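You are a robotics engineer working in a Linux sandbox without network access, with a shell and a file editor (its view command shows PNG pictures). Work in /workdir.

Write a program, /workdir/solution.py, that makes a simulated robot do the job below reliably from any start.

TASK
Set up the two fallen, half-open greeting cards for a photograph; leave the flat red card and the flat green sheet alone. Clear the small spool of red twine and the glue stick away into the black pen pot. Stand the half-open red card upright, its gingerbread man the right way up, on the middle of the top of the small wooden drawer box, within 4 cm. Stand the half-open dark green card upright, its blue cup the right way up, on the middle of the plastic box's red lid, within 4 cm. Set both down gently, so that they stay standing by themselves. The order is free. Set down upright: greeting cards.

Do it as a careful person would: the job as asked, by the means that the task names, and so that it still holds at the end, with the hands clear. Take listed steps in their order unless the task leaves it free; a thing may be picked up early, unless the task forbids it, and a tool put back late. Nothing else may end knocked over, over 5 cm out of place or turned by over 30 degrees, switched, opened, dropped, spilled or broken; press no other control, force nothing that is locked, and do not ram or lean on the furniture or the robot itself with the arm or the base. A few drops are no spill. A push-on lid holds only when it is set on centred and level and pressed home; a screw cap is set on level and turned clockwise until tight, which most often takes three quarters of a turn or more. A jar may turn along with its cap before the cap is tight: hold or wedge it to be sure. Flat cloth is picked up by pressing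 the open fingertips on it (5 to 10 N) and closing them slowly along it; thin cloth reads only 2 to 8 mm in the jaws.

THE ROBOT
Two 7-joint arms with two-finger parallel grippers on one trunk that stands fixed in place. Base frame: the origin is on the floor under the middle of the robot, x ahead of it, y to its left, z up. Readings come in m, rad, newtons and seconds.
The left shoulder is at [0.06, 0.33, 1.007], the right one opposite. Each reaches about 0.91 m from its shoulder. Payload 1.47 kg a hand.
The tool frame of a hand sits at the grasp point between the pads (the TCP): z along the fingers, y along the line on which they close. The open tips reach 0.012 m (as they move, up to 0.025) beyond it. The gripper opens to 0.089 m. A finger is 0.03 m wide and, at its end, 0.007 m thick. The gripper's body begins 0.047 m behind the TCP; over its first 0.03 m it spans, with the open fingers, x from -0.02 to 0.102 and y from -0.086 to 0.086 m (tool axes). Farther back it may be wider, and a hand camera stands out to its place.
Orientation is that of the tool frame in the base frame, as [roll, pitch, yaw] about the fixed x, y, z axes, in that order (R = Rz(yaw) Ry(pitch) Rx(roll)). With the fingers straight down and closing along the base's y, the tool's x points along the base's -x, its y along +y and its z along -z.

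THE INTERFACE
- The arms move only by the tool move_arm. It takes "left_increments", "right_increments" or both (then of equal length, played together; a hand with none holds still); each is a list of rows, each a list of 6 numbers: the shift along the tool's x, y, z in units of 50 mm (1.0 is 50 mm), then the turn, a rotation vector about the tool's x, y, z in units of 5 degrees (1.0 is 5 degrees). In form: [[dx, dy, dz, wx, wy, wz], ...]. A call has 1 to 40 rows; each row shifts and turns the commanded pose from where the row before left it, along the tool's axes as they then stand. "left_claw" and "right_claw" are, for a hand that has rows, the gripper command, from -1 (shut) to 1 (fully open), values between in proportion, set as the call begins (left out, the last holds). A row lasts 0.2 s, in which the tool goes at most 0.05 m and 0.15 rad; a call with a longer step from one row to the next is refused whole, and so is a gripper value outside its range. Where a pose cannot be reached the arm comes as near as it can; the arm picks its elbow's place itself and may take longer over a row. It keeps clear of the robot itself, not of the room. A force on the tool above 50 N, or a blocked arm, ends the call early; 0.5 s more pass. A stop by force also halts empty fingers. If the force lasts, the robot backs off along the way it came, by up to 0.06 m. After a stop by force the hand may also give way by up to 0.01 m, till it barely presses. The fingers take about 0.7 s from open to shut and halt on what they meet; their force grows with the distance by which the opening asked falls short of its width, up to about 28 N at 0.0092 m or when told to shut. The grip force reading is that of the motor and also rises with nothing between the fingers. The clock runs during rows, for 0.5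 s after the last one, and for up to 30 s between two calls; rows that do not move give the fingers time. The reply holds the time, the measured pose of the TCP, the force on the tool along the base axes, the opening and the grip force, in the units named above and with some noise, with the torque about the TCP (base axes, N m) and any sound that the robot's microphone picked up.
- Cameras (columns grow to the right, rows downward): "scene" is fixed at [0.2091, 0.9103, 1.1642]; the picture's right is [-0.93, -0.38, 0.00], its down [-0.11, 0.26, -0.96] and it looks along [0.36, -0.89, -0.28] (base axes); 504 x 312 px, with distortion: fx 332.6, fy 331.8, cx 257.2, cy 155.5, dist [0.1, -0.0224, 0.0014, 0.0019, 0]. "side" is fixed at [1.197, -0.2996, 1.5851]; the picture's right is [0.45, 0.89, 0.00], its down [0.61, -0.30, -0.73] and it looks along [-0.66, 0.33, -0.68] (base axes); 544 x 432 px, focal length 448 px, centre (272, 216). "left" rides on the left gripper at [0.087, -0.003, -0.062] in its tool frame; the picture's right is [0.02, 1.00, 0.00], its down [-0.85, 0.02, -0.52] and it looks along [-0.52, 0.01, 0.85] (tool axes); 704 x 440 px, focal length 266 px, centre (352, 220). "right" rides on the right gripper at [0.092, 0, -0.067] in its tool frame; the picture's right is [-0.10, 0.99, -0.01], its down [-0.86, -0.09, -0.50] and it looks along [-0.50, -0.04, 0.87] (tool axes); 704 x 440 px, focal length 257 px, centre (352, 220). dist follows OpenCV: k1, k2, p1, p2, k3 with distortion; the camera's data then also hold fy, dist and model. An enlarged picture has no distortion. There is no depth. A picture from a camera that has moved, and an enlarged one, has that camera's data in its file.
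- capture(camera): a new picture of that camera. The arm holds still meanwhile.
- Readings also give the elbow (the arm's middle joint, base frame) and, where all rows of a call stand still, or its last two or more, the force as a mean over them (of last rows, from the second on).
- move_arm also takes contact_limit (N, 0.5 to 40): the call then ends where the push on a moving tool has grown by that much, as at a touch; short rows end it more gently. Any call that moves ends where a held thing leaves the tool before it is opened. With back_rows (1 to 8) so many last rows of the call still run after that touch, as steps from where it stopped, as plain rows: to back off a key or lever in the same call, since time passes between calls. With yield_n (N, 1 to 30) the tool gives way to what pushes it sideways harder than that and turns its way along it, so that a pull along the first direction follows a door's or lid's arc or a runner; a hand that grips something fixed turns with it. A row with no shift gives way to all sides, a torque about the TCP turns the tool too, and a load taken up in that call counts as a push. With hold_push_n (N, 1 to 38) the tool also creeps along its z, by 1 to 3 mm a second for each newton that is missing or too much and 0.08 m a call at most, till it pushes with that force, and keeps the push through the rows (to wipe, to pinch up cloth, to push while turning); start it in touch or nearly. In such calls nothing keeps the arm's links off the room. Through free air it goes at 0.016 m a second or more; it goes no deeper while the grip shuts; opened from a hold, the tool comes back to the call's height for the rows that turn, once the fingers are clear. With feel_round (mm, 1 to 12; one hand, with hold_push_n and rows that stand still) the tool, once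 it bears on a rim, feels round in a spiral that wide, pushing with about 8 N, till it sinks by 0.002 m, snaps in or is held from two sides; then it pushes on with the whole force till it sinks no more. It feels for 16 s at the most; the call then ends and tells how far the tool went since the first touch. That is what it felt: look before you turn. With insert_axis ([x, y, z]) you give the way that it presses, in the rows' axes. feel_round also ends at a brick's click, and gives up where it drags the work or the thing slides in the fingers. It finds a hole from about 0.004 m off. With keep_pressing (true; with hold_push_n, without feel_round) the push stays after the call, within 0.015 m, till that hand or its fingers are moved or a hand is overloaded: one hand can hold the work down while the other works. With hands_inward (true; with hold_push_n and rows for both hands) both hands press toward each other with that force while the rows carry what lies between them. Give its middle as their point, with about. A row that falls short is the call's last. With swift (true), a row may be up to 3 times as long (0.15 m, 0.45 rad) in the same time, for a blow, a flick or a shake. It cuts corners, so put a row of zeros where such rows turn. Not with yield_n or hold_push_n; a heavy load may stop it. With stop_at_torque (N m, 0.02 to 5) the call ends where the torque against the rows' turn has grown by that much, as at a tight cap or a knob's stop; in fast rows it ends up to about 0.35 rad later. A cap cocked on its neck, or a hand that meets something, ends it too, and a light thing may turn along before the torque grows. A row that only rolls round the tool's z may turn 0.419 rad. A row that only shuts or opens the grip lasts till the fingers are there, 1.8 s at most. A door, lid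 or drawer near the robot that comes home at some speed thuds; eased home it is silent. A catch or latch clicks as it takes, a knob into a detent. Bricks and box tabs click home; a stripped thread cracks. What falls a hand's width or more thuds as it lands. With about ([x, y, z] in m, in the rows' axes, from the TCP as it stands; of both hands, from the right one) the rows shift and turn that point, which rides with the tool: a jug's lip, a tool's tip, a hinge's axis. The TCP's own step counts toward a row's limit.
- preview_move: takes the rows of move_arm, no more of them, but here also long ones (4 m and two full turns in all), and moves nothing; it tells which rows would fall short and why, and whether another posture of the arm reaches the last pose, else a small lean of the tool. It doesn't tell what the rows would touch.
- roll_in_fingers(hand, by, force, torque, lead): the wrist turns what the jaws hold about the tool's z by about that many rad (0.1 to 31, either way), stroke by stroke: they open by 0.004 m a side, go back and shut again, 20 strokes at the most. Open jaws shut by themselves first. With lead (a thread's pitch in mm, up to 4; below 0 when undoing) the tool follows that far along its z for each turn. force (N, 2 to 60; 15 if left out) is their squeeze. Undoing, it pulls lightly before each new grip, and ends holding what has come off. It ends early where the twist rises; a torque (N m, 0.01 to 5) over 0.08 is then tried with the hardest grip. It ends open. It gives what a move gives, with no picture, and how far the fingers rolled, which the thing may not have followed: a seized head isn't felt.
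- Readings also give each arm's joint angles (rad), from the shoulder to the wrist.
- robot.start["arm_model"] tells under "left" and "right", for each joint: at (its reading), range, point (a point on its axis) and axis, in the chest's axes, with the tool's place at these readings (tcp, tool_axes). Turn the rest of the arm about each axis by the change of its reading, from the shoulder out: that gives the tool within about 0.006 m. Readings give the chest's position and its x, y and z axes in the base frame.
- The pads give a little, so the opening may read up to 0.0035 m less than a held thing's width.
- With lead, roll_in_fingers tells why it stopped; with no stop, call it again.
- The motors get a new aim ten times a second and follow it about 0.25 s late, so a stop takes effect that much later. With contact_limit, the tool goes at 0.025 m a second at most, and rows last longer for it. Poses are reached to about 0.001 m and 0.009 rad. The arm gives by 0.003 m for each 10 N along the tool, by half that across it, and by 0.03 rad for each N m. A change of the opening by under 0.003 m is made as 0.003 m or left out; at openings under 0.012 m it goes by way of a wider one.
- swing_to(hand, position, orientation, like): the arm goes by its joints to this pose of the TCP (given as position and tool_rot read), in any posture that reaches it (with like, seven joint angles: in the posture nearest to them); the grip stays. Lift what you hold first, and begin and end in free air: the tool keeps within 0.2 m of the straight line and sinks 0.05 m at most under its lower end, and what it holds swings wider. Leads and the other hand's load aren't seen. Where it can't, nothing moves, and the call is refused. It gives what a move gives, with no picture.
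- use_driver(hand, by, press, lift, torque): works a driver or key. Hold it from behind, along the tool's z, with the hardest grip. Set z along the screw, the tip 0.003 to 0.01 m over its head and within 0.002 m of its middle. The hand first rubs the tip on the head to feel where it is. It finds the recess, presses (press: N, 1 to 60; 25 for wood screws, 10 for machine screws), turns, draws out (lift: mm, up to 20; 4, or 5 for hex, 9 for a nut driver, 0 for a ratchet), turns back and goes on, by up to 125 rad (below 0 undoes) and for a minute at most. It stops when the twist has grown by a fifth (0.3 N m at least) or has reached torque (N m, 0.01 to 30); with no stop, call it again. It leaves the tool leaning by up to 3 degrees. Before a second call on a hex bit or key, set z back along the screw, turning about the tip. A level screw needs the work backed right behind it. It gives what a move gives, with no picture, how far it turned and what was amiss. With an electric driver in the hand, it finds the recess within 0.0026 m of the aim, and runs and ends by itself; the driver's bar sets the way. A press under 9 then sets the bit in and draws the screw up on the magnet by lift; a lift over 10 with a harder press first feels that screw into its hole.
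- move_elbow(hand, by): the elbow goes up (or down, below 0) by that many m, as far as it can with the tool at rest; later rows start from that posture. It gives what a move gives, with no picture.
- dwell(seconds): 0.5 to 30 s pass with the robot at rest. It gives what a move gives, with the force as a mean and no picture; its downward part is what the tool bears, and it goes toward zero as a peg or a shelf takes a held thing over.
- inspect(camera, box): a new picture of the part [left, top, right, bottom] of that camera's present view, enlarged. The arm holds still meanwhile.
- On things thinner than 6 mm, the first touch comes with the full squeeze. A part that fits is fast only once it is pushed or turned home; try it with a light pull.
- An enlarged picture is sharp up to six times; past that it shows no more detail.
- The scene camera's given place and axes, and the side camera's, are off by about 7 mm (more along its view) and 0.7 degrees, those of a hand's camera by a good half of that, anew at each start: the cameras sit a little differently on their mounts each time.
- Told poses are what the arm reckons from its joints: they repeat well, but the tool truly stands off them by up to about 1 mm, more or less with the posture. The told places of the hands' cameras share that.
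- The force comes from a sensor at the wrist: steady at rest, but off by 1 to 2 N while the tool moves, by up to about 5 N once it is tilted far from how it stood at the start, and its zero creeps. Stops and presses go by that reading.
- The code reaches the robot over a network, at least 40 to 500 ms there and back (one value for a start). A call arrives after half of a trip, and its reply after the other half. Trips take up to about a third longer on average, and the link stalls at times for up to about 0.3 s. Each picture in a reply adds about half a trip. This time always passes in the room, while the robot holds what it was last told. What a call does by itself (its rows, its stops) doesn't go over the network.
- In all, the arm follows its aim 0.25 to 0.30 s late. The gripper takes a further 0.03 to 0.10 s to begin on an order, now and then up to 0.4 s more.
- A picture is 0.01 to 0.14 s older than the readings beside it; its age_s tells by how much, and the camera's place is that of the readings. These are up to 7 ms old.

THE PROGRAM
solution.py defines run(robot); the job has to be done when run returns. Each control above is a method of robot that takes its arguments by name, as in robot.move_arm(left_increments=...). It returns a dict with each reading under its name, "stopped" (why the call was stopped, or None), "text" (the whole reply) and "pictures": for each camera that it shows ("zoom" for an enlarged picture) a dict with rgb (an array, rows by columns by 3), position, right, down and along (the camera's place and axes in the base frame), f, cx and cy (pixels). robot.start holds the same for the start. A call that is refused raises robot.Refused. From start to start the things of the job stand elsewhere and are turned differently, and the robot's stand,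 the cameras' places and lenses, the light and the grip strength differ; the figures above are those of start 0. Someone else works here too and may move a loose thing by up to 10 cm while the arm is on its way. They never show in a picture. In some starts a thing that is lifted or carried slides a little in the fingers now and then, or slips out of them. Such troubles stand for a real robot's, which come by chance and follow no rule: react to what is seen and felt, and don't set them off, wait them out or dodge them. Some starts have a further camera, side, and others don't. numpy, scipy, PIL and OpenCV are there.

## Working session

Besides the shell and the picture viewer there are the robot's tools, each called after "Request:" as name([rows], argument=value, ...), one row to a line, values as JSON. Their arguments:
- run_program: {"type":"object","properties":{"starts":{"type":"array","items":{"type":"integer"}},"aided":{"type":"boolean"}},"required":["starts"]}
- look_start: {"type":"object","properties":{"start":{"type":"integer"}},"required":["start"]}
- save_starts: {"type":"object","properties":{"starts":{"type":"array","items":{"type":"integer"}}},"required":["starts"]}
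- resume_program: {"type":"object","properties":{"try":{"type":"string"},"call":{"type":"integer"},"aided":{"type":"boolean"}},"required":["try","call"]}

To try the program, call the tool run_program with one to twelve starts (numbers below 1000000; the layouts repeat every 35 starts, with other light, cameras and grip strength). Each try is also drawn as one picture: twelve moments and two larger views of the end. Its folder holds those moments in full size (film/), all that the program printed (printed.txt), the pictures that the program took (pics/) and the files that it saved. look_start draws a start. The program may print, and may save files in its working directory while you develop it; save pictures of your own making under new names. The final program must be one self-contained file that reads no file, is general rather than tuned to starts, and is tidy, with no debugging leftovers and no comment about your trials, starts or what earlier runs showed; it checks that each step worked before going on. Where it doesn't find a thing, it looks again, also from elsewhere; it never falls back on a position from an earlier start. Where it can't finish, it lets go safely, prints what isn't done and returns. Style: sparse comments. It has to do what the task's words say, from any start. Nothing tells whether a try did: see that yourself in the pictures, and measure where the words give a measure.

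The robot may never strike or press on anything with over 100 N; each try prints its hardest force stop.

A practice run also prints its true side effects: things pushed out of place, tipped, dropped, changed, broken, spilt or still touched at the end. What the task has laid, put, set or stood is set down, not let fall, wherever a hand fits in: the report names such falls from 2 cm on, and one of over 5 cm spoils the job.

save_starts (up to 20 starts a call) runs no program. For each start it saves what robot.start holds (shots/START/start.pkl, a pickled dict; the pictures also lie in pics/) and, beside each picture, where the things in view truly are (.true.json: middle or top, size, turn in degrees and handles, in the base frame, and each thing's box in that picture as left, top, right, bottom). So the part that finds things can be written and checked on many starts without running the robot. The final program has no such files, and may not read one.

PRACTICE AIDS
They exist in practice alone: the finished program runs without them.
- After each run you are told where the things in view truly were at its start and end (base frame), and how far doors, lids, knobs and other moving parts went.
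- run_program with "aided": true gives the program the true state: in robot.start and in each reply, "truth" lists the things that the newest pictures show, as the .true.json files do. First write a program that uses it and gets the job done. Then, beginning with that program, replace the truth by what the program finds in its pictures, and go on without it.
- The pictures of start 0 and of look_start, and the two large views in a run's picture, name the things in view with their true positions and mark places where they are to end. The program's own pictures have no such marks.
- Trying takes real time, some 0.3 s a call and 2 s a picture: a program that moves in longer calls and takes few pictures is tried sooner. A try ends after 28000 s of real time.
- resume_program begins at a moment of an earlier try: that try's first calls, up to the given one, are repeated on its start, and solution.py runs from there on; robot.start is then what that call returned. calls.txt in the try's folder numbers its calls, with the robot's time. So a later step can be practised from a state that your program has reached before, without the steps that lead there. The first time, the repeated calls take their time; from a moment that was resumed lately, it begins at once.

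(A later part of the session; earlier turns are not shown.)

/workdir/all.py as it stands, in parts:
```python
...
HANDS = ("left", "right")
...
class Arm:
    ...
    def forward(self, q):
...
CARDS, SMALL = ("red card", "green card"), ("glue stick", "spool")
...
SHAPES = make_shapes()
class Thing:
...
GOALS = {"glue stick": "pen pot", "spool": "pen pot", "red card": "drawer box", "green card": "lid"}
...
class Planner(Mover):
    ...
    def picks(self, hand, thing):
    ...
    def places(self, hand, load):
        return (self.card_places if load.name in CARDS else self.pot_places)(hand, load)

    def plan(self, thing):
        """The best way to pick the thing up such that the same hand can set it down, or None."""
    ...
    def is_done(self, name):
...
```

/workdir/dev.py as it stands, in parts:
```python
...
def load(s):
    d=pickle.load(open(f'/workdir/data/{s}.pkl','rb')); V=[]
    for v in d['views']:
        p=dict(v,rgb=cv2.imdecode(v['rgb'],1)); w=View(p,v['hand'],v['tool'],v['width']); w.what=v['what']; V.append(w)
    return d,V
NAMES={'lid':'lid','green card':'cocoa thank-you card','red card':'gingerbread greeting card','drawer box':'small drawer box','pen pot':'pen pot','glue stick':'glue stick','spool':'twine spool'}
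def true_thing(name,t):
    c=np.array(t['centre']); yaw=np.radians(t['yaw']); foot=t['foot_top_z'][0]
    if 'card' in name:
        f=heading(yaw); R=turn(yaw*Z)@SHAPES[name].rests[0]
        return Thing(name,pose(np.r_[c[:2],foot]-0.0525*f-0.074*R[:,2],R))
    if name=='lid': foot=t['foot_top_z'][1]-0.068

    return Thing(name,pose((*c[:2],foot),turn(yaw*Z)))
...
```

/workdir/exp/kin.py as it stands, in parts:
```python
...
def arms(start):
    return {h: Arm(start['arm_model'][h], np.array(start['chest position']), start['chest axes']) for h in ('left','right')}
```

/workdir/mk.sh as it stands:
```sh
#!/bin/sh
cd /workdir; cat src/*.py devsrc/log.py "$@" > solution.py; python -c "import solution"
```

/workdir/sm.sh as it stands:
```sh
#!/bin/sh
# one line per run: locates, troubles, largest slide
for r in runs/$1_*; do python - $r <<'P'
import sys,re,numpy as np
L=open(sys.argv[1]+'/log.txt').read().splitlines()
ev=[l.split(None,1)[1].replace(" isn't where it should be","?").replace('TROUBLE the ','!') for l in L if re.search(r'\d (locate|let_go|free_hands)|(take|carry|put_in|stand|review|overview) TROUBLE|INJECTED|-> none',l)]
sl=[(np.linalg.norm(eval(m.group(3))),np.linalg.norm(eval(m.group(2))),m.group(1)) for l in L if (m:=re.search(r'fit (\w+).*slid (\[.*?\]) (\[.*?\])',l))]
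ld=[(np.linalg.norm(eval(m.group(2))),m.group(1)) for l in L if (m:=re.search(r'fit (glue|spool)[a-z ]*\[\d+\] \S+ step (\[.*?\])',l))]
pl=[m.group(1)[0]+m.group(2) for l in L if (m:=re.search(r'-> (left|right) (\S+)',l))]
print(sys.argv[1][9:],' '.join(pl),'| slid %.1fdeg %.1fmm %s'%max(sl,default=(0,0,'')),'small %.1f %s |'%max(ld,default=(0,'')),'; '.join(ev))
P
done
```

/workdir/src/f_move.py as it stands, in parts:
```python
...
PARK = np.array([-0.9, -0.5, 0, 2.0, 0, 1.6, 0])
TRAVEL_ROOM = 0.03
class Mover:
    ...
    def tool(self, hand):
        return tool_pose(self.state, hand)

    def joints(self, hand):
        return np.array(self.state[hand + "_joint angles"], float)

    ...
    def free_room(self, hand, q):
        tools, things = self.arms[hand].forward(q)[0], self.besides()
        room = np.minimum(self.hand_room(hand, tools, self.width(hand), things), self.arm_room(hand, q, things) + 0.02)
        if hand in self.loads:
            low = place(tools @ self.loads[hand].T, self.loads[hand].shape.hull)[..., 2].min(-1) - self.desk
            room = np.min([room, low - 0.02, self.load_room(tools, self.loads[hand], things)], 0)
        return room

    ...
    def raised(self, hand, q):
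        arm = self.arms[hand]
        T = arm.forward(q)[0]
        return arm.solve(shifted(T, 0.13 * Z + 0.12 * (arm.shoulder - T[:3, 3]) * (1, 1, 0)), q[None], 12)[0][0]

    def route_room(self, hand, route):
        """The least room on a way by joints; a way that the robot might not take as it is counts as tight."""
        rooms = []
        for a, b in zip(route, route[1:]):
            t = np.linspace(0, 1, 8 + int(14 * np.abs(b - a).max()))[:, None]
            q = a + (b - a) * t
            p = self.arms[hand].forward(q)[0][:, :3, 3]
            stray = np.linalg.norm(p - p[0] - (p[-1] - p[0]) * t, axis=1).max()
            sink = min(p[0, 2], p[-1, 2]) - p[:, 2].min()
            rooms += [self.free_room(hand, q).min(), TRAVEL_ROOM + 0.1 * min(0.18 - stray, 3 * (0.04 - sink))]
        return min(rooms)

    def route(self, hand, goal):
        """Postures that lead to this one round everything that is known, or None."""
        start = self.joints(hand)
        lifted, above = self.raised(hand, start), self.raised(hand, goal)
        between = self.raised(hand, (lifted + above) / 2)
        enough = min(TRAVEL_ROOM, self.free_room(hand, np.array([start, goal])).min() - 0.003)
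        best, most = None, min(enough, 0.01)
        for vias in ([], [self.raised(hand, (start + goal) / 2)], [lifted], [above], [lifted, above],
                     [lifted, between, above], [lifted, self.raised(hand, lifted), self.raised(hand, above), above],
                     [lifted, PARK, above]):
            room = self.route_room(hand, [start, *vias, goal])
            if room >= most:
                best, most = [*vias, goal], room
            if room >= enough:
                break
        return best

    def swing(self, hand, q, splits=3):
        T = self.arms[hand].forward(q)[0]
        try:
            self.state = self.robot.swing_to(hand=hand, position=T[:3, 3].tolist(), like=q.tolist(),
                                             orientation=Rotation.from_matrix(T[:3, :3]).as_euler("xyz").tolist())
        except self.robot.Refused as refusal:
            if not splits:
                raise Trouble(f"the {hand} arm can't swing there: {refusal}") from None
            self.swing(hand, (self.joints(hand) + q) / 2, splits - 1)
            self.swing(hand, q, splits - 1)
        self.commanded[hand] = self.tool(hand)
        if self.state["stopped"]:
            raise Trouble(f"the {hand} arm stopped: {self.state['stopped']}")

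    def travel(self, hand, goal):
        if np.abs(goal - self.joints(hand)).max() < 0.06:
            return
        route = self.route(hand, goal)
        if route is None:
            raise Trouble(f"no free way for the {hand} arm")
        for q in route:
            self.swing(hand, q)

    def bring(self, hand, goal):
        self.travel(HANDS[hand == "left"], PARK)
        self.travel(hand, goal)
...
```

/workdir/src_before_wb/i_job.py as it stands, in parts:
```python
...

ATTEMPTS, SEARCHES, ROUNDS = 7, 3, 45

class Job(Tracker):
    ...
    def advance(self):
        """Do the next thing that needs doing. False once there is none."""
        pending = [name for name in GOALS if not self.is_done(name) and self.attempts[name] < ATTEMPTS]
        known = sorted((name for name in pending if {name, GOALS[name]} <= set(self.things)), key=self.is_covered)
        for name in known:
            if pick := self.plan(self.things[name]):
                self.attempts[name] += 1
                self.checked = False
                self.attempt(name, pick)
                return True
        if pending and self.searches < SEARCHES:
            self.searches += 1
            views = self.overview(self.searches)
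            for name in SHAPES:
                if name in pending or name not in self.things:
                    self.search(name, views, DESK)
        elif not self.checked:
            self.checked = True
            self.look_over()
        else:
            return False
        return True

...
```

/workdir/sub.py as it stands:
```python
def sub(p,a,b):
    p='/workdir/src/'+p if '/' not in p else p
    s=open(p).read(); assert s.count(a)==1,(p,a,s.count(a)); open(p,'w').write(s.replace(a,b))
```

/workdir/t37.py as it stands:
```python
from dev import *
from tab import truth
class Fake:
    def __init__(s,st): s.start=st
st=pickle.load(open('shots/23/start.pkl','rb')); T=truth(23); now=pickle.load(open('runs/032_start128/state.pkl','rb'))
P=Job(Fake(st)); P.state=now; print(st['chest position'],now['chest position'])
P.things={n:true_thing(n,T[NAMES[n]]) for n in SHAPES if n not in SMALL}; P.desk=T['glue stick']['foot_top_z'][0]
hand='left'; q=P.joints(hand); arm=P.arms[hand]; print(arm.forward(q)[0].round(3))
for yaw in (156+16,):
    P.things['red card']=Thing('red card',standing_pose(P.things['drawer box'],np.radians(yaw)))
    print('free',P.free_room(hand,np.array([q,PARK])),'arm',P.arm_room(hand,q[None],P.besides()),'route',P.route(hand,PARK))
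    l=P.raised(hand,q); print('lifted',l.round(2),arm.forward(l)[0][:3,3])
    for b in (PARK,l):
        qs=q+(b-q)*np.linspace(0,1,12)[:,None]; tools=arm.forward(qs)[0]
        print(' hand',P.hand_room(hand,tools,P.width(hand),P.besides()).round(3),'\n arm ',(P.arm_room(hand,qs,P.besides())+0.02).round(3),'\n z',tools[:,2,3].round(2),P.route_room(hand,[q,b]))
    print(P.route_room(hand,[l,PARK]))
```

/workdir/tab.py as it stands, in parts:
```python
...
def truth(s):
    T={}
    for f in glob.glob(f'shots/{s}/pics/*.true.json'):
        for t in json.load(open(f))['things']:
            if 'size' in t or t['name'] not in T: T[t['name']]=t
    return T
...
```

```bash
cd /workdir && python - <<'E'
from sub import sub
s=open('src/f_move.py').read()
a=s.index('    def route(self'); b=s.index('    def swing(')
s=s[:a]+'''    def detours(self, hand, start, goal):
        lifted, above = self.raised(hand, start), self.raised(hand, goal)
        return ([], [self.raised(hand, (start + goal) / 2)], [lifted], [above], [lifted, above],
                [lifted, self.raised(hand, (lifted + above) / 2), above],
                [lifted, self.raised(hand, lifted), self.raised(hand, above), above], [lifted, PARK, above], [PARK])

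    def routes(self, hand, start, goal):
        """Ways to try, the simplest first; the last ones leave and enter a tight place by a roomier one."""
        yield from ([*vias, goal] for vias in self.detours(hand, start, goal))
        first, last = self.eased(hand, start), self.eased(hand, goal)
        yield from ([first, *vias, last, goal] for vias in self.detours(hand, first, last))

    def route(self, hand, goal):
        """Postures that lead to this one round everything that is known, or None."""
        start = self.joints(hand)
        enough = min(TRAVEL_ROOM, self.free_room(hand, np.array([start, goal])).min() - 0.003)
        best, most = None, min(enough, 0.01)
        for route in self.routes(hand, start, goal):
            room = self.route_room(hand, [start, *route])
            if room >= most:
                best, most = route, room
            if room >= enough:
                break
        return best

'''+s[b:]
open('src/f_move.py','w').write(s)
sub('f_move.py','''    def route_room(self''','''    def eased(self, hand, q):
        """A posture near this one with more room round it, and with the hand no lower."""
        arm = self.arms[hand]
        ends = np.clip(q + np.random.default_rng(0).normal(0, 0.25, (150, 7)), arm.low + 0.1, arm.high - 0.1)
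        rooms = self.free_room(hand, q + (ends - q) * np.array([0.15, 0.35, 0.6, 1])[:, None, None])
        sink = arm.forward(q)[0][2, 3] - arm.forward(ends)[0][:, 2, 3]
        return ends[np.argmax(3 * rooms.min(0) + rooms[-1] - 2 * np.maximum(0, sink))]

    def route_room(self''')
sub('i_job.py','ATTEMPTS, SEARCHES, ROUNDS = 7, 3, 45','ATTEMPTS, SEARCHES, ROUNDS = 3, 3, 55  # the attempts count for each thing, between two searches')
sub('i_job.py','''        pending = [name for name in GOALS if not self.is_done(name) and self.attempts[name] < ATTEMPTS]
''','''        pending = [name for name in GOALS if not self.is_done(name)]
''')
sub('i_job.py','''            if pick := self.plan(self.things[name]):''','''            if self.attempts[name] < ATTEMPTS and (pick := self.plan(self.things[name])):''')
sub('i_job.py','''            self.searches += 1
''','''            self.searches += 1
            self.attempts = dict.fromkeys(GOALS, 0)
''')
E
python t37.py | sed -n 6,8p | cut -c1-250
cat > t38.py <<'E'
# routes between the postures of many pick and place options; with and without easing
from dev import *
from tab import truth
import collections
class Fake:
    def __init__(s,st): s.start=st
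C=collections.Counter()
for s in range(int(sys.argv[1]),35,2):
    rng=np.random.default_rng(s); st=pickle.load(open(f'shots/{s}/start.pkl','rb')); T=truth(s)
    P=Job(Fake(st)); P.state=dict(st,**{h+'_joint angles':PARK for h in HANDS},left_width=0.03,right_width=0.03)
    P.things={n:true_thing(n,T[NAMES[n]]) for n in SHAPES}; P.desk=T['glue stick']['foot_top_z'][0]
    def test(kind,hand,a,b):
        P.state[hand+'_joint angles']=a=a+rng.normal(0,0.02,7); r=P.route(hand,b)
        P.routes=lambda h,a,b:([*v,b] for v in P.detours(h,a,b)[:-1]); old=P.route(hand,b); del P.routes
        P.state[hand+'_joint angles']=PARK; C[kind]+=1; C[kind+' old none']+=old is None; C[kind+' new none']+=r is None
        if r is None: print(s,kind,hand,P.free_room(hand,np.array([a,b])).round(3))
    for name in GOALS:
        best=P.plan(P.things[name]); thing=P.things[name]; end=None
        if best is None: continue
        for hand in HANDS:
            P.things[name]=thing
            for pick in P.picks(hand,thing)[:6:3]:
                P.things[name]=thing; test('pick',hand,PARK,pick.hover); load=Thing(name,pick.load)
                for o in P.places(hand,load)[:9:3]:
                    P.things.pop(name); P.loads[hand]=load; test('carry',hand,pick.last,o.hover); P.loads={}
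                    P.things[name]=end=Thing(name,o.tool@o.load); test('leave',hand,o.last,PARK)
        P.things[name]=end
        if name in SMALL: del P.things[name]
print(sorted(C.items()))
E
export OMP_NUM_THREADS=1 OPENBLAS_NUM_THREADS=1; (timeout 560 python t38.py 0 | tail -12 & timeout 560 python t38.py 1 | tail -12; wait)
```

```text
free [0.02357044 0.16924488] arm [0.00357044] route [array([ 0.84526831,  0.86058499, -0.89206879,  0.69015744, -0.44436133,  1.39423862,  0.6733555 ]), array([-0.9, -0.5,  0. ,  2. ,  0. ,  1.6,  0. ]), array([-0.9944041 , -0.37317152,  0.14734619, 
lifted [ 0.76  0.61 -0.04  0.55 -0.39  1.77  0.7 ] [ 0.5797708  -0.00499771  1.22165524]
 hand [0.098 0.108 0.164 0.236 0.304 0.35  0.397 0.403 0.397 0.387 0.375 0.36 ] 
[('carry', 462), ('carry new none', 0), ('carry old none', 0), ('leave', 462), ('leave new none', 0), ('leave old none', 0), ('pick', 228), ('pick new none', 0), ('pick old none', 0)]
8 leave right [0.082 0.169]
[('carry', 545), ('carry new none', 0), ('carry old none', 0), ('leave', 545), ('leave new none', 1), ('leave old none', 4), ('pick', 242), ('pick new none', 0), ('pick old none', 0)]
```

```bash
cd /workdir && python - <<'E'
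from sub import sub
sub('f_move.py','''        yield from ([first, *vias, last, goal] for vias in self.detours(hand, first, last))
''','''        yield from ([first, *vias, last, goal] for vias in self.detours(hand, first, last))
        for aside in np.random.default_rng(0).normal(0, 0.5, (30, 7)):
            yield [first, self.eased(hand, (first + last) / 2 + aside), last, goal]
''')
sub('f_move.py','''        for q in route:
            self.swing(hand, q)
''','''        for q in route:
            self.swing(hand, q)
            if q is goal:
                break
''')
E
sed 's/range(int(sys.argv\[1\]),35,2)/[8]/' t38.py > t38b.py; timeout 300 python t38b.py; grep -c '.\{121,\}' src/*.py | grep -v ':0'; ./mk.sh
```

```text
[('carry', 26), ('carry new none', 0), ('carry old none', 0), ('leave', 26), ('leave new none', 0), ('leave old none', 1), ('pick', 14), ('pick new none', 0), ('pick old none', 0)]
```

Request:
run_program(starts=[1073,1051,1058,1080,1069,1076,1054,1055,1059,1072,1052,1060])

```text
start 1073: the program ran to its end; ended at 350 s after 202 calls; force stops 0; side effects: none; picture: runs/033_start1073/film.png
truly, at the start (base frame, m): twine spool middle [0.573, 0.191, 0.778], turned -87.0 degrees; pen pot middle [0.739, 0.201, 0.818], turned -71.0 degrees; glue stick middle [0.435, 0.346, 0.811], turned -162.0 degrees; gingerbread greeting card middle [0.463, 0.151, 0.79], turned -64.0 degrees; small drawer box middle [0.739, -0.032, 0.826], turned -84.0 degrees; cocoa thank-you card middle [0.496, -0.294, 0.79], turned -62.0 degrees; lid middle [0.513, -0.055, 0.822], turned -71.0 degrees; scrap box middle [0.513, -0.055, 0.792], turned -71.0 degrees; ink pad lid middle [0.596, -0.249, 0.794], turned -87.0 degrees; ink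 pad middle [0.596, -0.249, 0.789], turned -87.0 degrees; ink pad lid middle [0.596, -0.249, 0.775], turned -87.0 degrees; ink pad middle [0.596, -0.249, 0.77], turned -87.0 degrees
truly, at the end (base frame, m): twine spool middle [0.758, 0.198, 0.789], turned -126.0 degrees; pen pot middle [0.741, 0.201, 0.818], turned -69.0 degrees; glue stick middle [0.722, 0.205, 0.821], turned -170.0 degrees; gingerbread greeting card middle [0.732, -0.041, 0.964], turned 155.0 degrees; small drawer box middle [0.739, -0.032, 0.826], turned -84.0 degrees; cocoa thank-you card middle [0.528, -0.059, 0.9], turned -87.0 degrees; lid middle [0.513, -0.055, 0.822], turned -71.0 degrees
truly, parts that move: pull tab slides from 0 (shut) to 12 (open) mm: 0 at the start, 0 to 0 on the way, 0 at the end; buttons drawer slides from 0 (shut) to 95 (open) mm: 0 at the start, 0 to 0 on the way, 0 at the end; bells drawer slides from 0 (shut) to 95 (open) mm: 0 at the start, 0 to 0 on the way, 0 at the end; twine drawer slides from 0 (shut) to 95 (open) mm: 0 at the start, 0 to 0 on the way, 0 at the end; foam drawer slides from 0 (shut) to 95 (open) mm: 0 at the start, 0 to 0 on the way, 0 at the end; gems drawer slides from 0 (shut) to 95 (open) mm: 0 at the start, 0 to 0 on the way, 0 at the end; spare drawer slides from 0 (shut) to 95 (open) mm: 0 at the start, 0 to 0 on the way, 0 at the end; blending foam slides from 0 (shut) to 5 (open) mm: -0 at the start, -0 to -0 on the way, -0 at the end
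All done.

start 1051: the program ran to its end; ended at 503 s after 290 calls; force stops 0; side effects: none; picture: runs/033_start1051/film.png
truly, at the start (base frame, m): twine spool middle [0.662, 0.026, 0.774], turned -96.0 degrees; pen pot middle [0.869, 0.045, 0.814], turned 7.0 degrees; glue stick middle [0.529, 0.031, 0.807], turned -6.0 degrees; gingerbread greeting card middle [0.589, -0.027, 0.804], turned -81.0 degrees; small drawer box middle [0.774, -0.228, 0.822], turned -85.0 degrees; cocoa thank-you card middle [0.505, -0.438, 0.787], turned -72.0 degrees; lid middle [0.544, -0.193, 0.818], turned -92.0 degrees
truly, at the end (base frame, m): twine spool middle [0.85, 0.048, 0.785], turned -53.0 degrees; pen pot middle [0.869, 0.045, 0.814], turned 7.0 degrees; glue stick middle [0.887, 0.042, 0.817], turned 37.0 degrees; gingerbread greeting card middle [0.774, -0.245, 0.96], turned -160.0 degrees; small drawer box middle [0.774, -0.228, 0.822], turned -85.0 degrees; cocoa thank-you card middle [0.556, -0.201, 0.896], turned -108.0 degrees; lid middle [0.544, -0.193, 0.818], turned -92.0 degrees
truly, parts that move: buttons drawer slides from 0 (shut) to 95 (open) mm: 0 at the start, 0 to 0 on the way, 0 at the end; foam drawer slides from 0 (shut) to 95 (open) mm: 0 at the start, 0 to 0 on the way, 0 at the end; bells drawer slides from 0 (shut) to 95 (open) mm: 0 at the start, 0 to 0 on the way, 0 at the end; pull tab slides from 0 (shut) to 12 (open) mm: 0 at the start, 0 to 0 on the way, 0 at the end; twine drawer slides from 0 (shut) to 95 (open) mm: 0 at the start, 0 to 0 on the way, 0 at the end; spare drawer slides from 0 (shut) to 95 (open) mm: 0 at the start, 0 to 0 on the way, 0 at the end; gems drawer slides from 0 (shut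) to 95 (open) mm: 0 at the start, 0 to 0 on the way, 0 at the end; blending foam slides from 0 (shut) to 5 (open) mm: -0 at the start, -0 to -0 on the way, -0 at the end
Trying again: the hand touched something on its way to the green card
All done.

start 1058: the program ran to its end; ended at 344 s after 201 calls; force stops 0; side effects: none; picture: runs/033_start1058/film.png
truly, at the start (base frame, m): twine spool middle [0.606, 0.178, 0.776], turned -89.0 degrees; pen pot middle [0.775, 0.199, 0.815], turned 112.0 degrees; glue stick middle [0.43, 0.38, 0.808], turned 17.0 degrees; gingerbread greeting card middle [0.495, 0.143, 0.788], turned -66.0 degrees; small drawer box middle [0.759, -0.048, 0.824], turned -89.0 degrees; cocoa thank-you card middle [0.512, -0.303, 0.788], turned -64.0 degrees; lid middle [0.539, -0.053, 0.819], turned -93.0 degrees; scrap box middle [0.539, -0.053, 0.79], turned -93.0 degrees
truly, at the end (base frame, m): twine spool middle [0.785, 0.203, 0.786], turned -95.0 degrees; pen pot middle [0.774, 0.199, 0.815], turned 112.0 degrees; glue stick middle [0.753, 0.192, 0.819], turned -47.0 degrees; gingerbread greeting card middle [0.767, -0.059, 0.962], turned -134.0 degrees; small drawer box middle [0.759, -0.048, 0.824], turned -89.0 degrees; cocoa thank-you card middle [0.552, -0.062, 0.898], turned -108.0 degrees; lid middle [0.539, -0.053, 0.819], turned -93.0 degrees
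truly, parts that move: pull tab slides from 0 (shut) to 12 (open) mm: 0 at the start, 0 to 0 on the way, 0 at the end; buttons drawer slides from 0 (shut) to 95 (open) mm: 0 at the start, 0 to 0 on the way, 0 at the end; bells drawer slides from 0 (shut) to 95 (open) mm: 0 at the start, 0 to 0 on the way, 0 at the end; twine drawer slides from 0 (shut) to 95 (open) mm: 0 at the start, 0 to 0 on the way, 0 at the end; foam drawer slides from 0 (shut) to 95 (open) mm: 0 at the start, 0 to 0 on the way, 0 at the end; gems drawer slides from 0 (shut) to 95 (open) mm: 0 at the start, 0 to 0 on the way, 0 at the end; spare drawer slides from 0 (shut) to 95 (open) mm: 0 at the start, 0 to 0 on the way, 0 at the end; heat tool switch slides from 0 (shut) to 8 (open) mm: 0 at the start, 0 to 0 on the way, 0 at the end
All done.

start 1080: the program ran to its end; ended at 556 s after 349 calls; force stops 0; side effects: none; picture: runs/033_start1080/film.png
truly, at the start (base frame, m): twine spool middle [0.605, -0.316, 0.772], turned -131.0 degrees; pen pot middle [0.666, -0.375, 0.812], turned -66.0 degrees; glue stick middle [0.585, -0.076, 0.805], turned -116.0 degrees; gingerbread greeting card middle [0.499, -0.267, 0.784], turned -108.0 degrees; small drawer box middle [0.564, -0.597, 0.82], turned -116.0 degrees; cocoa thank-you card middle [0.213, -0.61, 0.784], turned -106.0 degrees; lid middle [0.399, -0.441, 0.815], turned -129.0 degrees; buttons drawer middle [0.596, -0.509, 0.841], slid to 0.0 (shut 0.0, open 0.095); bells drawer middle [0.555, -0.593, 0.841], slid to 0.0 (shut 0.0, open 0.095); scrap box middle [0.399, -0.441, 0.786], turned -129.0 degrees; twine drawer middle [0.515, -0.677, 0.841], slid to 0.0 (shut 0.0, open 0.095); foam drawer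 middle [0.596, -0.509, 0.78], slid to 0.0 (shut 0.0, open 0.095); gems drawer middle [0.555, -0.593, 0.78], slid to 0.0 (shut 0.0, open 0.095); ink pad lid middle [0.316, -0.647, 0.787], turned -131.0 degrees; ink pad middle [0.316, -0.647, 0.783], turned -131.0 degrees; spare drawer middle [0.515, -0.677, 0.78], slid to 0.0 (shut 0.0, open 0.095)
truly, at the end (base frame, m): twine spool middle [0.655, -0.391, 0.783], turned 129.0 degrees; pen pot middle [0.667, -0.375, 0.812], turned -66.0 degrees; glue stick middle [0.667, -0.362, 0.815], turned -69.0 degrees; gingerbread greeting card middle [0.564, -0.611, 0.958], turned -162.0 degrees; small drawer box middle [0.564, -0.597, 0.82], turned -116.0 degrees; cocoa thank-you card middle [0.404, -0.455, 0.894], turned -146.0 degrees; lid middle [0.399, -0.441, 0.816], turned -129.0 degrees; ink pad lid middle [0.316, -0.647, 0.787], turned -131.0 degrees; ink pad middle [0.316, -0.647, 0.783], turned -131.0 degrees; ink pad lid middle [0.316, -0.647, 0.769], turned -131.0 degrees; twine drawer middle [0.515, -0.677, 0.841], slid to 0.0 (shut 0.0, open 0.095); scrap box middle [0.399, -0.441, 0.786], turned -129.0 degrees; bells drawer middle [0.555, -0.593, 0.841], slid to 0.0 (shut 0.0, open 0.095)
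truly, parts that move: buttons drawer slides from 0 (shut) to 95 (open) mm: 0 at the start, 0 to 0 on the way, 0 at the end; bells drawer slides from 0 (shut) to 95 (open) mm: 0 at the start, 0 to 0 on the way, 0 at the end; twine drawer slides from 0 (shut) to 95 (open) mm: 0 at the start, 0 to 0 on the way, 0 at the end; foam drawer slides from 0 (shut) to 95 (open) mm: 0 at the start, 0 to 0 on the way, 0 at the end; gems drawer slides from 0 (shut) to 95 (open) mm: 0 at the start, 0 to 0 on the way, 0 at the end; spare drawer slides from 0 (shut) to 95 (open) mm: 0 at the start, 0 to 0 on the way, 0 at the end; pull tab slides from 0 (shut) to 12 (open) mm: 0 at the start, 0 to 0 on the way, 0 at the end; blending foam slides from 0 (shut) to 5 (open) mm: -0 at the start, -0 to -0 on the way, -0 at the end
Trying again: the right arm stopped: stopped in row 5 (right hand): the held thing left the tool; the commanded pose is now the measured one
Trying again: the right arm stopped: stopped in row 6 (right hand): the held thing left the tool; the commanded pose is now the measured one
Trying again: the left arm stopped: stopped in row 6 (left hand): the held thing left the tool; the commanded pose is now the measured one
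Trying again: the red card isn't where it should be
All done.

start 1069: the program ran to its end; ended at 415 s after 208 calls; force stops 0; side effects: none; picture: runs/033_start1069/film.png
truly, at the start (base frame, m): twine spool middle [0.618, 0.1, 0.782], turned -93.0 degrees; pen pot middle [0.716, 0.095, 0.821], turned 10.0 degrees; glue stick middle [0.461, 0.162, 0.814], turned 7.0 degrees; gingerbread greeting card middle [0.504, 0.072, 0.794], turned -70.0 degrees; small drawer box middle [0.745, -0.145, 0.83], turned -83.0 degrees; cocoa thank-you card middle [0.49, -0.374, 0.794], turned -68.0 degrees; lid middle [0.518, -0.122, 0.825], turned -80.0 degrees; scrap box middle [0.518, -0.122, 0.796], turned -80.0 degrees
truly, at the end (base frame, m): twine spool middle [0.724, 0.093, 0.792], turned -111.0 degrees; pen pot middle [0.716, 0.095, 0.821], turned 10.0 degrees; glue stick middle [0.696, 0.104, 0.825], turned 13.0 degrees; gingerbread greeting card middle [0.733, -0.137, 0.968], turned 65.0 degrees; small drawer box middle [0.745, -0.145, 0.83], turned -83.0 degrees; cocoa thank-you card middle [0.531, -0.127, 0.904], turned -95.0 degrees; lid middle [0.518, -0.122, 0.825], turned -80.0 degrees
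truly, parts that move: pull tab slides from 0 (shut) to 12 (open) mm: 0 at the start, 0 to 0 on the way, 0 at the end; buttons drawer slides from 0 (shut) to 95 (open) mm: 0 at the start, 0 to 0 on the way, 0 at the end; bells drawer slides from 0 (shut) to 95 (open) mm: 0 at the start, 0 to 0 on the way, 0 at the end; foam drawer slides from 0 (shut) to 95 (open) mm: 0 at the start, 0 to 0 on the way, 0 at the end; gems drawer slides from 0 (shut) to 95 (open) mm: 0 at the start, 0 to 0 on the way, 0 at the end; twine drawer slides from 0 (shut) to 95 (open) mm: 0 at the start, 0 to 0 on the way, 0 at the end; spare drawer slides from 0 (shut) to 95 (open) mm: 0 at the start, 0 to 0 on the way, 0 at the end; heat tool switch slides from 0 (shut) to 8 (open) mm: 0 at the start, 0 to 0 on the way, 0 at the end
All done.

start 1076: the program ran to its end; ended at 446 s after 228 calls; force stops 0; side effects: none; picture: runs/033_start1076/film.png
truly, at the start (base frame, m): twine spool middle [0.663, 0.044, 0.781], turned -97.0 degrees; pen pot middle [0.823, 0.07, 0.821], turned 174.0 degrees; glue stick middle [0.554, 0.3, 0.814], turned -9.0 degrees; gingerbread greeting card middle [0.547, 0.024, 0.794], turned -73.0 degrees; small drawer box middle [0.787, -0.2, 0.829], turned -97.0 degrees; cocoa thank-you card middle [0.505, -0.42, 0.794], turned -72.0 degrees; lid middle [0.545, -0.177, 0.825], turned -79.0 degrees; scrap box middle [0.545, -0.177, 0.796], turned -79.0 degrees
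truly, at the end (base frame, m): twine spool middle [0.805, 0.076, 0.792], turned -97.0 degrees; pen pot middle [0.823, 0.07, 0.821], turned 174.0 degrees; glue stick middle [0.842, 0.078, 0.824], turned -62.0 degrees; gingerbread greeting card middle [0.789, -0.214, 0.967], turned -158.0 degrees; small drawer box middle [0.787, -0.2, 0.829], turned -97.0 degrees; cocoa thank-you card middle [0.558, -0.182, 0.904], turned -95.0 degrees; lid middle [0.545, -0.177, 0.825], turned -79.0 degrees
truly, parts that move: buttons drawer slides from 0 (shut) to 95 (open) mm: 0 at the start, 0 to 0 on the way, 0 at the end; bells drawer slides from 0 (shut) to 95 (open) mm: 0 at the start, 0 to 0 on the way, 0 at the end; foam drawer slides from 0 (shut) to 95 (open) mm: 0 at the start, 0 to 0 on the way, 0 at the end; twine drawer slides from 0 (shut) to 95 (open) mm: 0 at the start, 0 to 0 on the way, 0 at the end; spare drawer slides from 0 (shut) to 95 (open) mm: 0 at the start, 0 to 0 on the way, 0 at the end; gems drawer slides from 0 (shut) to 95 (open) mm: 0 at the start, 0 to 0 on the way, 0 at the end; heat tool switch slides from 0 (shut) to 8 (open) mm: 0 at the start, 0 to 0 on the way, 0 at the end; pull tab slides from 0 (shut) to 12 (open) mm: 0 at the start, 0 to 0 on the way, 0 at the end
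Trying again: the red card isn't where it should be
All done.

start 1054: the program ran to its end; ended at 466 s after 234 calls; force stops 0; side effects: none; picture: runs/033_start1054/film.png
truly, at the start (base frame, m): twine spool middle [0.65, 0.134, 0.776], turned -88.0 degrees; pen pot middle [0.86, 0.201, 0.816], turned 108.0 degrees; glue stick middle [0.464, 0.117, 0.809], turned 162.0 degrees; gingerbread greeting card middle [0.555, 0.104, 0.789], turned -79.0 degrees; small drawer box middle [0.806, -0.096, 0.824], turned -84.0 degrees; cocoa thank-you card middle [0.562, -0.348, 0.789], turned -64.0 degrees; lid middle [0.583, -0.093, 0.82], turned -71.0 degrees; scrap box middle [0.583, -0.093, 0.791], turned -71.0 degrees
truly, at the end (base frame, m): twine spool middle [0.846, 0.212, 0.787], turned 60.0 degrees; pen pot middle [0.86, 0.201, 0.816], turned 108.0 degrees; glue stick middle [0.877, 0.21, 0.819], turned 122.0 degrees; gingerbread greeting card middle [0.793, -0.099, 0.962], turned 110.0 degrees; small drawer box middle [0.806, -0.096, 0.824], turned -84.0 degrees; cocoa thank-you card middle [0.569, -0.09, 0.899], turned 93.0 degrees; lid middle [0.583, -0.093, 0.82], turned -71.0 degrees
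truly, parts that move: pull tab slides from 0 (shut) to 12 (open) mm: 0 at the start, 0 to 0 on the way, 0 at the end; buttons drawer slides from 0 (shut) to 95 (open) mm: 0 at the start, 0 to 0 on the way, 0 at the end; bells drawer slides from 0 (shut) to 95 (open) mm: 0 at the start, 0 to 0 on the way, 0 at the end; foam drawer slides from 0 (shut) to 95 (open) mm: 0 at the start, 0 to 0 on the way, 0 at the end; twine drawer slides from 0 (shut) to 95 (open) mm: 0 at the start, 0 to 0 on the way, 0 at the end; gems drawer slides from 0 (shut) to 95 (open) mm: 0 at the start, 0 to 0 on the way, 0 at the end; spare drawer slides from 0 (shut) to 95 (open) mm: 0 at the start, 0 to 0 on the way, 0 at the end; blending foam slides from 0 (shut) to 5 (open) mm: -0 at the start, -0 to -0 on the way, -0 at the end
Trying again: the hand touched something on its way to the green card
All done.

start 1055: the program ran to its end; ended at 356 s after 199 calls; force stops 0; side effects: none; picture: runs/033_start1055/film.png
truly, at the start (base frame, m): twine spool middle [0.457, 0.487, 0.77], turned -52.0 degrees; pen pot middle [0.59, 0.685, 0.81], turned -110.0 degrees; glue stick middle [0.131, 0.552, 0.803], turned 123.0 degrees; gingerbread greeting card middle [0.39, 0.392, 0.782], turned -29.0 degrees; small drawer box middle [0.721, 0.395, 0.818], turned -45.0 degrees; cocoa thank-you card middle [0.672, 0.047, 0.782], turned -27.0 degrees; lid middle [0.54, 0.267, 0.813], turned -48.0 degrees; buttons drawer middle [0.648, 0.455, 0.839], slid to 0.0 (shut 0.0, open 0.095)
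truly, at the end (base frame, m): twine spool middle [0.607, 0.674, 0.781], turned 28.0 degrees; pen pot middle [0.59, 0.685, 0.81], turned -110.0 degrees; glue stick middle [0.571, 0.691, 0.813], turned 158.0 degrees; gingerbread greeting card middle [0.727, 0.382, 0.956], turned -136.0 degrees; small drawer box middle [0.721, 0.395, 0.818], turned -45.0 degrees; cocoa thank-you card middle [0.544, 0.254, 0.896], turned -154.0 degrees; lid middle [0.54, 0.267, 0.814], turned -48.0 degrees
truly, parts that move: buttons drawer slides from 0 (shut) to 95 (open) mm: 0 at the start, 0 to 0 on the way, 0 at the end; bells drawer slides from 0 (shut) to 95 (open) mm: 0 at the start, 0 to 0 on the way, 0 at the end; twine drawer slides from 0 (shut) to 95 (open) mm: 0 at the start, 0 to 0 on the way, 0 at the end; gems drawer slides from 0 (shut) to 95 (open) mm: 0 at the start, 0 to 0 on the way, 0 at the end; foam drawer slides from 0 (shut) to 95 (open) mm: 0 at the start, 0 to 0 on the way, 0 at the end; spare drawer slides from 0 (shut) to 95 (open) mm: 0 at the start, 0 to 0 on the way, 0 at the end; pull tab slides from 0 (shut) to 12 (open) mm: 0 at the start, 0 to 0 on the way, 0 at the end; blending foam slides from 0 (shut) to 5 (open) mm: -0 at the start, -0 to -0 on the way, -0 at the end
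All done.

start 1059: the program ran to its end; ended at 504 s after 300 calls; force stops 0; side effects: none; picture: runs/033_start1059/film.png
truly, at the start (base frame, m): twine spool middle [0.612, 0.012, 0.782], turned -96.0 degrees; pen pot middle [0.728, -0.02, 0.822], turned 95.0 degrees; glue stick middle [0.488, 0.271, 0.815], turned 6.0 degrees; gingerbread greeting card middle [0.497, -0.009, 0.794], turned -73.0 degrees; small drawer box middle [0.74, -0.239, 0.83], turned -90.0 degrees; cocoa thank-you card middle [0.457, -0.454, 0.794], turned -72.0 degrees; lid middle [0.501, -0.204, 0.826], turned -89.0 degrees; scrap box middle [0.501, -0.204, 0.797], turned -89.0 degrees
truly, at the end (base frame, m): twine spool middle [0.735, -0.021, 0.793], turned -152.0 degrees; pen pot middle [0.729, -0.018, 0.822], turned 95.0 degrees; glue stick middle [0.712, -0.033, 0.857], turned 62.0 degrees; gingerbread greeting card middle [0.738, -0.254, 0.968], turned -166.0 degrees; small drawer box middle [0.74, -0.239, 0.83], turned -90.0 degrees; cocoa thank-you card middle [0.514, -0.211, 0.904], turned -106.0 degrees; lid middle [0.501, -0.204, 0.826], turned -89.0 degrees
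truly, parts that move: buttons drawer slides from 0 (shut) to 95 (open) mm: 0 at the start, 0 to 0 on the way, 0 at the end; foam drawer slides from 0 (shut) to 95 (open) mm: 0 at the start, 0 to 0 on the way, 0 at the end; bells drawer slides from 0 (shut) to 95 (open) mm: 0 at the start, 0 to 0 on the way, 0 at the end; pull tab slides from 0 (shut) to 12 (open) mm: 0 at the start, 0 to 0 on the way, 0 at the end; twine drawer slides from 0 (shut) to 95 (open) mm: 0 at the start, 0 to 0 on the way, 0 at the end; spare drawer slides from 0 (shut) to 95 (open) mm: 0 at the start, 0 to 0 on the way, 0 at the end; gems drawer slides from 0 (shut) to 95 (open) mm: 0 at the start, 0 to 0 on the way, 0 at the end; blending foam slides from 0 (shut) to 5 (open) mm: -0 at the start, -0 to -0 on the way, -0 at the end
Trying again: the left arm stopped: stopped (left hand): the held thing left the tool; the commanded pose is now the measured one
Trying again: the green card isn't where it should be
All done.

start 1072: the program ran to its end; ended at 378 s after 200 calls; force stops 0; side effects: none; picture: runs/033_start1072/film.png
truly, at the start (base frame, m): twine spool middle [0.624, 0.177, 0.777], turned -88.0 degrees; pen pot middle [0.803, 0.232, 0.816], turned 24.0 degrees; glue stick middle [0.565, 0.433, 0.809], turned 41.0 degrees; gingerbread greeting card middle [0.513, 0.14, 0.789], turned -65.0 degrees; small drawer box middle [0.771, -0.058, 0.825], turned -75.0 degrees; cocoa thank-you card middle [0.537, -0.305, 0.789], turned -63.0 degrees; lid middle [0.55, -0.07, 0.82], turned -95.0 degrees; scrap box middle [0.55, -0.07, 0.791], turned -95.0 degrees
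truly, at the end (base frame, m): twine spool middle [0.818, 0.22, 0.787], turned -15.0 degrees; pen pot middle [0.803, 0.232, 0.816], turned 24.0 degrees; glue stick middle [0.788, 0.243, 0.82], turned 67.0 degrees; gingerbread greeting card middle [0.776, -0.072, 0.963], turned -151.0 degrees; small drawer box middle [0.771, -0.058, 0.825], turned -75.0 degrees; cocoa thank-you card middle [0.562, -0.077, 0.899], turned -111.0 degrees; lid middle [0.55, -0.07, 0.82], turned -95.0 degrees
truly, parts that move: pull tab slides from 0 (shut) to 12 (open) mm: 0 at the start, 0 to 0 on the way, 0 at the end; buttons drawer slides from 0 (shut) to 95 (open) mm: 0 at the start, 0 to 0 on the way, 0 at the end; bells drawer slides from 0 (shut) to 95 (open) mm: 0 at the start, 0 to 0 on the way, 0 at the end; foam drawer slides from 0 (shut) to 95 (open) mm: 0 at the start, 0 to 0 on the way, 0 at the end; twine drawer slides from 0 (shut) to 95 (open) mm: 0 at the start, 0 to 0 on the way, 0 at the end; gems drawer slides from 0 (shut) to 95 (open) mm: 0 at the start, 0 to 0 on the way, 0 at the end; spare drawer slides from 0 (shut) to 95 (open) mm: 0 at the start, 0 to 0 on the way, 0 at the end; blending foam slides from 0 (shut) to 5 (open) mm: -0 at the start, -0 to -0 on the way, -0 at the end
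All done.

start 1052: the program ran to its end; ended at 478 s after 259 calls; force stops 0; side effects: none; picture: runs/033_start1052/film.png
truly, at the start (base frame, m): twine spool middle [0.598, 0.14, 0.773], turned -89.0 degrees; pen pot middle [0.809, 0.172, 0.813], turned 81.0 degrees; glue stick middle [0.441, 0.246, 0.806], turned -148.0 degrees; gingerbread greeting card middle [0.486, 0.105, 0.786], turned -66.0 degrees; small drawer box middle [0.751, -0.094, 0.821], turned -80.0 degrees; cocoa thank-you card middle [0.504, -0.341, 0.786], turned -64.0 degrees; lid middle [0.52, -0.101, 0.817], turned -89.0 degrees; scrap box middle [0.52, -0.101, 0.788], turned -89.0 degrees
truly, at the end (base frame, m): twine spool middle [0.82, 0.177, 0.784], turned -138.0 degrees; pen pot middle [0.81, 0.173, 0.813], turned 82.0 degrees; glue stick middle [0.793, 0.167, 0.816], turned -33.0 degrees; gingerbread greeting card middle [0.755, -0.107, 0.959], turned -156.0 degrees; small drawer box middle [0.751, -0.094, 0.821], turned -80.0 degrees; cocoa thank-you card middle [0.531, -0.108, 0.895], turned -105.0 degrees; lid middle [0.52, -0.101, 0.817], turned -89.0 degrees
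truly, parts that move: pull tab slides from 0 (shut) to 12 (open) mm: 0 at the start, 0 to 0 on the way, 0 at the end; buttons drawer slides from 0 (shut) to 95 (open) mm: 0 at the start, 0 to 0 on the way, 0 at the end; bells drawer slides from 0 (shut) to 95 (open) mm: 0 at the start, 0 to 0 on the way, 0 at the end; foam drawer slides from 0 (shut) to 95 (open) mm: 0 at the start, 0 to 0 on the way, 0 at the end; twine drawer slides from 0 (shut) to 95 (open) mm: 0 at the start, 0 to 0 on the way, 0 at the end; gems drawer slides from 0 (shut) to 95 (open) mm: 0 at the start, 0 to 0 on the way, 0 at the end; spare drawer slides from 0 (shut) to 95 (open) mm: 0 at the start, 0 to 0 on the way, 0 at the end; glass cleaner spray trigger turns from 0 (shut) to 20 (open) degrees: -0 at the start, -0 to -0 on the way, -0 at the end
Trying again: the left arm stopped: stopped (left hand): the held thing left the tool; the commanded pose is now the measured one
Trying again: the spool isn't where it should be
Trying again: the red card isn't where it should be
All done.

start 1060: the program ran to its end; ended at 372 s after 219 calls; force stops 0; side effects: none; picture: runs/033_start1060/film.png
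truly, at the start (base frame, m): twine spool middle [0.604, 0.129, 0.776], turned -92.0 degrees; pen pot middle [0.719, 0.107, 0.816], turned -160.0 degrees; glue stick middle [0.574, 0.31, 0.809], turned 137.0 degrees; gingerbread greeting card middle [0.491, 0.099, 0.788], turned -68.0 degrees; small drawer box middle [0.748, -0.11, 0.824], turned -88.0 degrees; cocoa thank-you card middle [0.487, -0.347, 0.788], turned -67.0 degrees; lid middle [0.517, -0.089, 0.819], turned -95.0 degrees; scrap box middle [0.517, -0.089, 0.79], turned -95.0 degrees
truly, at the end (base frame, m): twine spool middle [0.723, 0.094, 0.787], turned -121.0 degrees; pen pot middle [0.719, 0.107, 0.816], turned -160.0 degrees; glue stick middle [0.696, 0.113, 0.819], turned 109.0 degrees; gingerbread greeting card middle [0.753, -0.122, 0.962], turned -149.0 degrees; small drawer box middle [0.748, -0.11, 0.824], turned -88.0 degrees; cocoa thank-you card middle [0.528, -0.097, 0.898], turned -111.0 degrees; lid middle [0.517, -0.089, 0.82], turned -95.0 degrees
truly, parts that move: pull tab slides from 0 (shut) to 12 (open) mm: 0 at the start, 0 to 0 on the way, 0 at the end; buttons drawer slides from 0 (shut) to 95 (open) mm: 0 at the start, 0 to 0 on the way, 0 at the end; bells drawer slides from 0 (shut) to 95 (open) mm: 0 at the start, 0 to 0 on the way, 0 at the end; foam drawer slides from 0 (shut) to 95 (open) mm: 0 at the start, 0 to 0 on the way, 0 at the end; twine drawer slides from 0 (shut) to 95 (open) mm: 0 at the start, 0 to 0 on the way, 0 at the end; gems drawer slides from 0 (shut) to 95 (open) mm: 0 at the start, 0 to 0 on the way, 0 at the end; spare drawer slides from 0 (shut) to 95 (open) mm: 0 at the start, 0 to 0 on the way, 0 at the end; glass cleaner spray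 trigger turns from 0 (shut) to 20 (open) degrees: -0 at the start, -0 to -0 on the way, -0 at the end
All done.
```

```bash
cd /workdir && ./sm.sh 033 && ls && wc -l src/*.py
```

```text
start1051 l1.5 r6.9 r1.2 r1.1 l2.9 | slid 5.3deg 4.0mm red small 0.9 spool | take !hand touched something on its way to the green card; locate green card; locate spool
start1052 l1.0 l3.1 l2.8 l2.6 l2.6 r2.2 r1.2 | slid 3.8deg 6.1mm red small 3.8 spool | carry !left arm stopped: stopped (left hand): the held thing left the tool; the commanded pose is now the measured one; locate glue stick; take !spool?; locate spool; take !red card?
start1054 l1.2 l3.5 l2.2 r1.5 r1.6 | slid 2.9deg 5.7mm red small 1.1 glue | locate spool; take !hand touched something on its way to the green card; locate green card
start1055 l0.8 l2.3 l2.1 r3.9 | slid 0.7deg 0.6mm red small 0.9 spool | 
start1058 l0.8 l2.3 r1.5 r1.2 | slid 2.1deg 1.6mm green small 1.4 spool | 
start1059 l0.9 l3.6 r3.0 r1.2 r1.1 l3.1 | slid 2.6deg 3.7mm green small 5.5 glue | carry !left arm stopped: stopped (left hand): the held thing left the tool; the commanded pose is now the measured one; locate glue stick; take !green card?; locate glue stick
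start1060 l0.5 l2.4 r2.1 r1.2 | slid 0.7deg 0.6mm green small 1.3 glue | locate spool
start1069 l0.6 l2.3 l7.1 r1.2 | slid 2.5deg 4.5mm red small 1.1 spool | locate spool
start1072 l0.7 l2.6 r1.7 r1.2 | slid 4.7deg 6.7mm green small 3.7 glue | 
start1073 l0.6 l2.5 l2.9 r1.2 | slid 1.2deg 1.1mm green small 0.7 glue | 
start1076 l1.1 l3.0 l7.0 r2.7 r1.2 | slid 4.5deg 5.2mm green small 1.4 glue | locate spool; take !red card?; locate red card
start1080 r0.2 r3.5 l4.5 r3.9 r4.8 r1.5 r1.2 r2.9 | slid 24.2deg 28.3mm green small 4.7 spool | take !right arm stopped: stopped in row 5 (right hand): the held thing left the tool; the commanded pose is now the measured one; locate glue stick; take !right arm stopped: stopped in row 6 (right hand): the held thing left the tool; the commanded pose is now the measured one; locate glue stick; take !left arm stopped: stopped in row 6 (left hand): the held thing left the tool; the commanded pose is now the measured one; locate glue stick; locate spool; take !red card?; locate red card
all.py
bench.py
data
dev.py
devsrc
ends.py
exp
final_v1.py
lg.sh
mk.sh
mont.py
pics
runs
shots
sm.sh
solution.py
src
src_before_wb
src_v1
src_with_detour
start0
sub.py
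t1.py
t10.py
t11.py
t12.py
t13.py
t14.py
t15.py
t16.py
t17.py
t18.py
t19.py
t2.py
t20.py
t21.py
t22.py
t23.py
t24.py
t24b.py
t25.py
t26.py
t27.py
t28.py
t3.py
t30.py
t31.py
t32.py
t33.py
t34.py
t35.py
t35b.py
t36.py
t36b.py
t37.py
t38.py
t38b.py
t4.py
t5.py
t6.py
t7.py
t8.py
t9.py
tab.py
v
vw.py
zz.py
   83 src/a_head.py
  130 src/b_arm.py
   97 src/c_view.py
  190 src/d_shape.py
  271 src/e_find.py
  246 src/f_move.py
  233 src/g_plan.py
  212 src/h_track.py
  199 src/i_job.py
 1661 total
```

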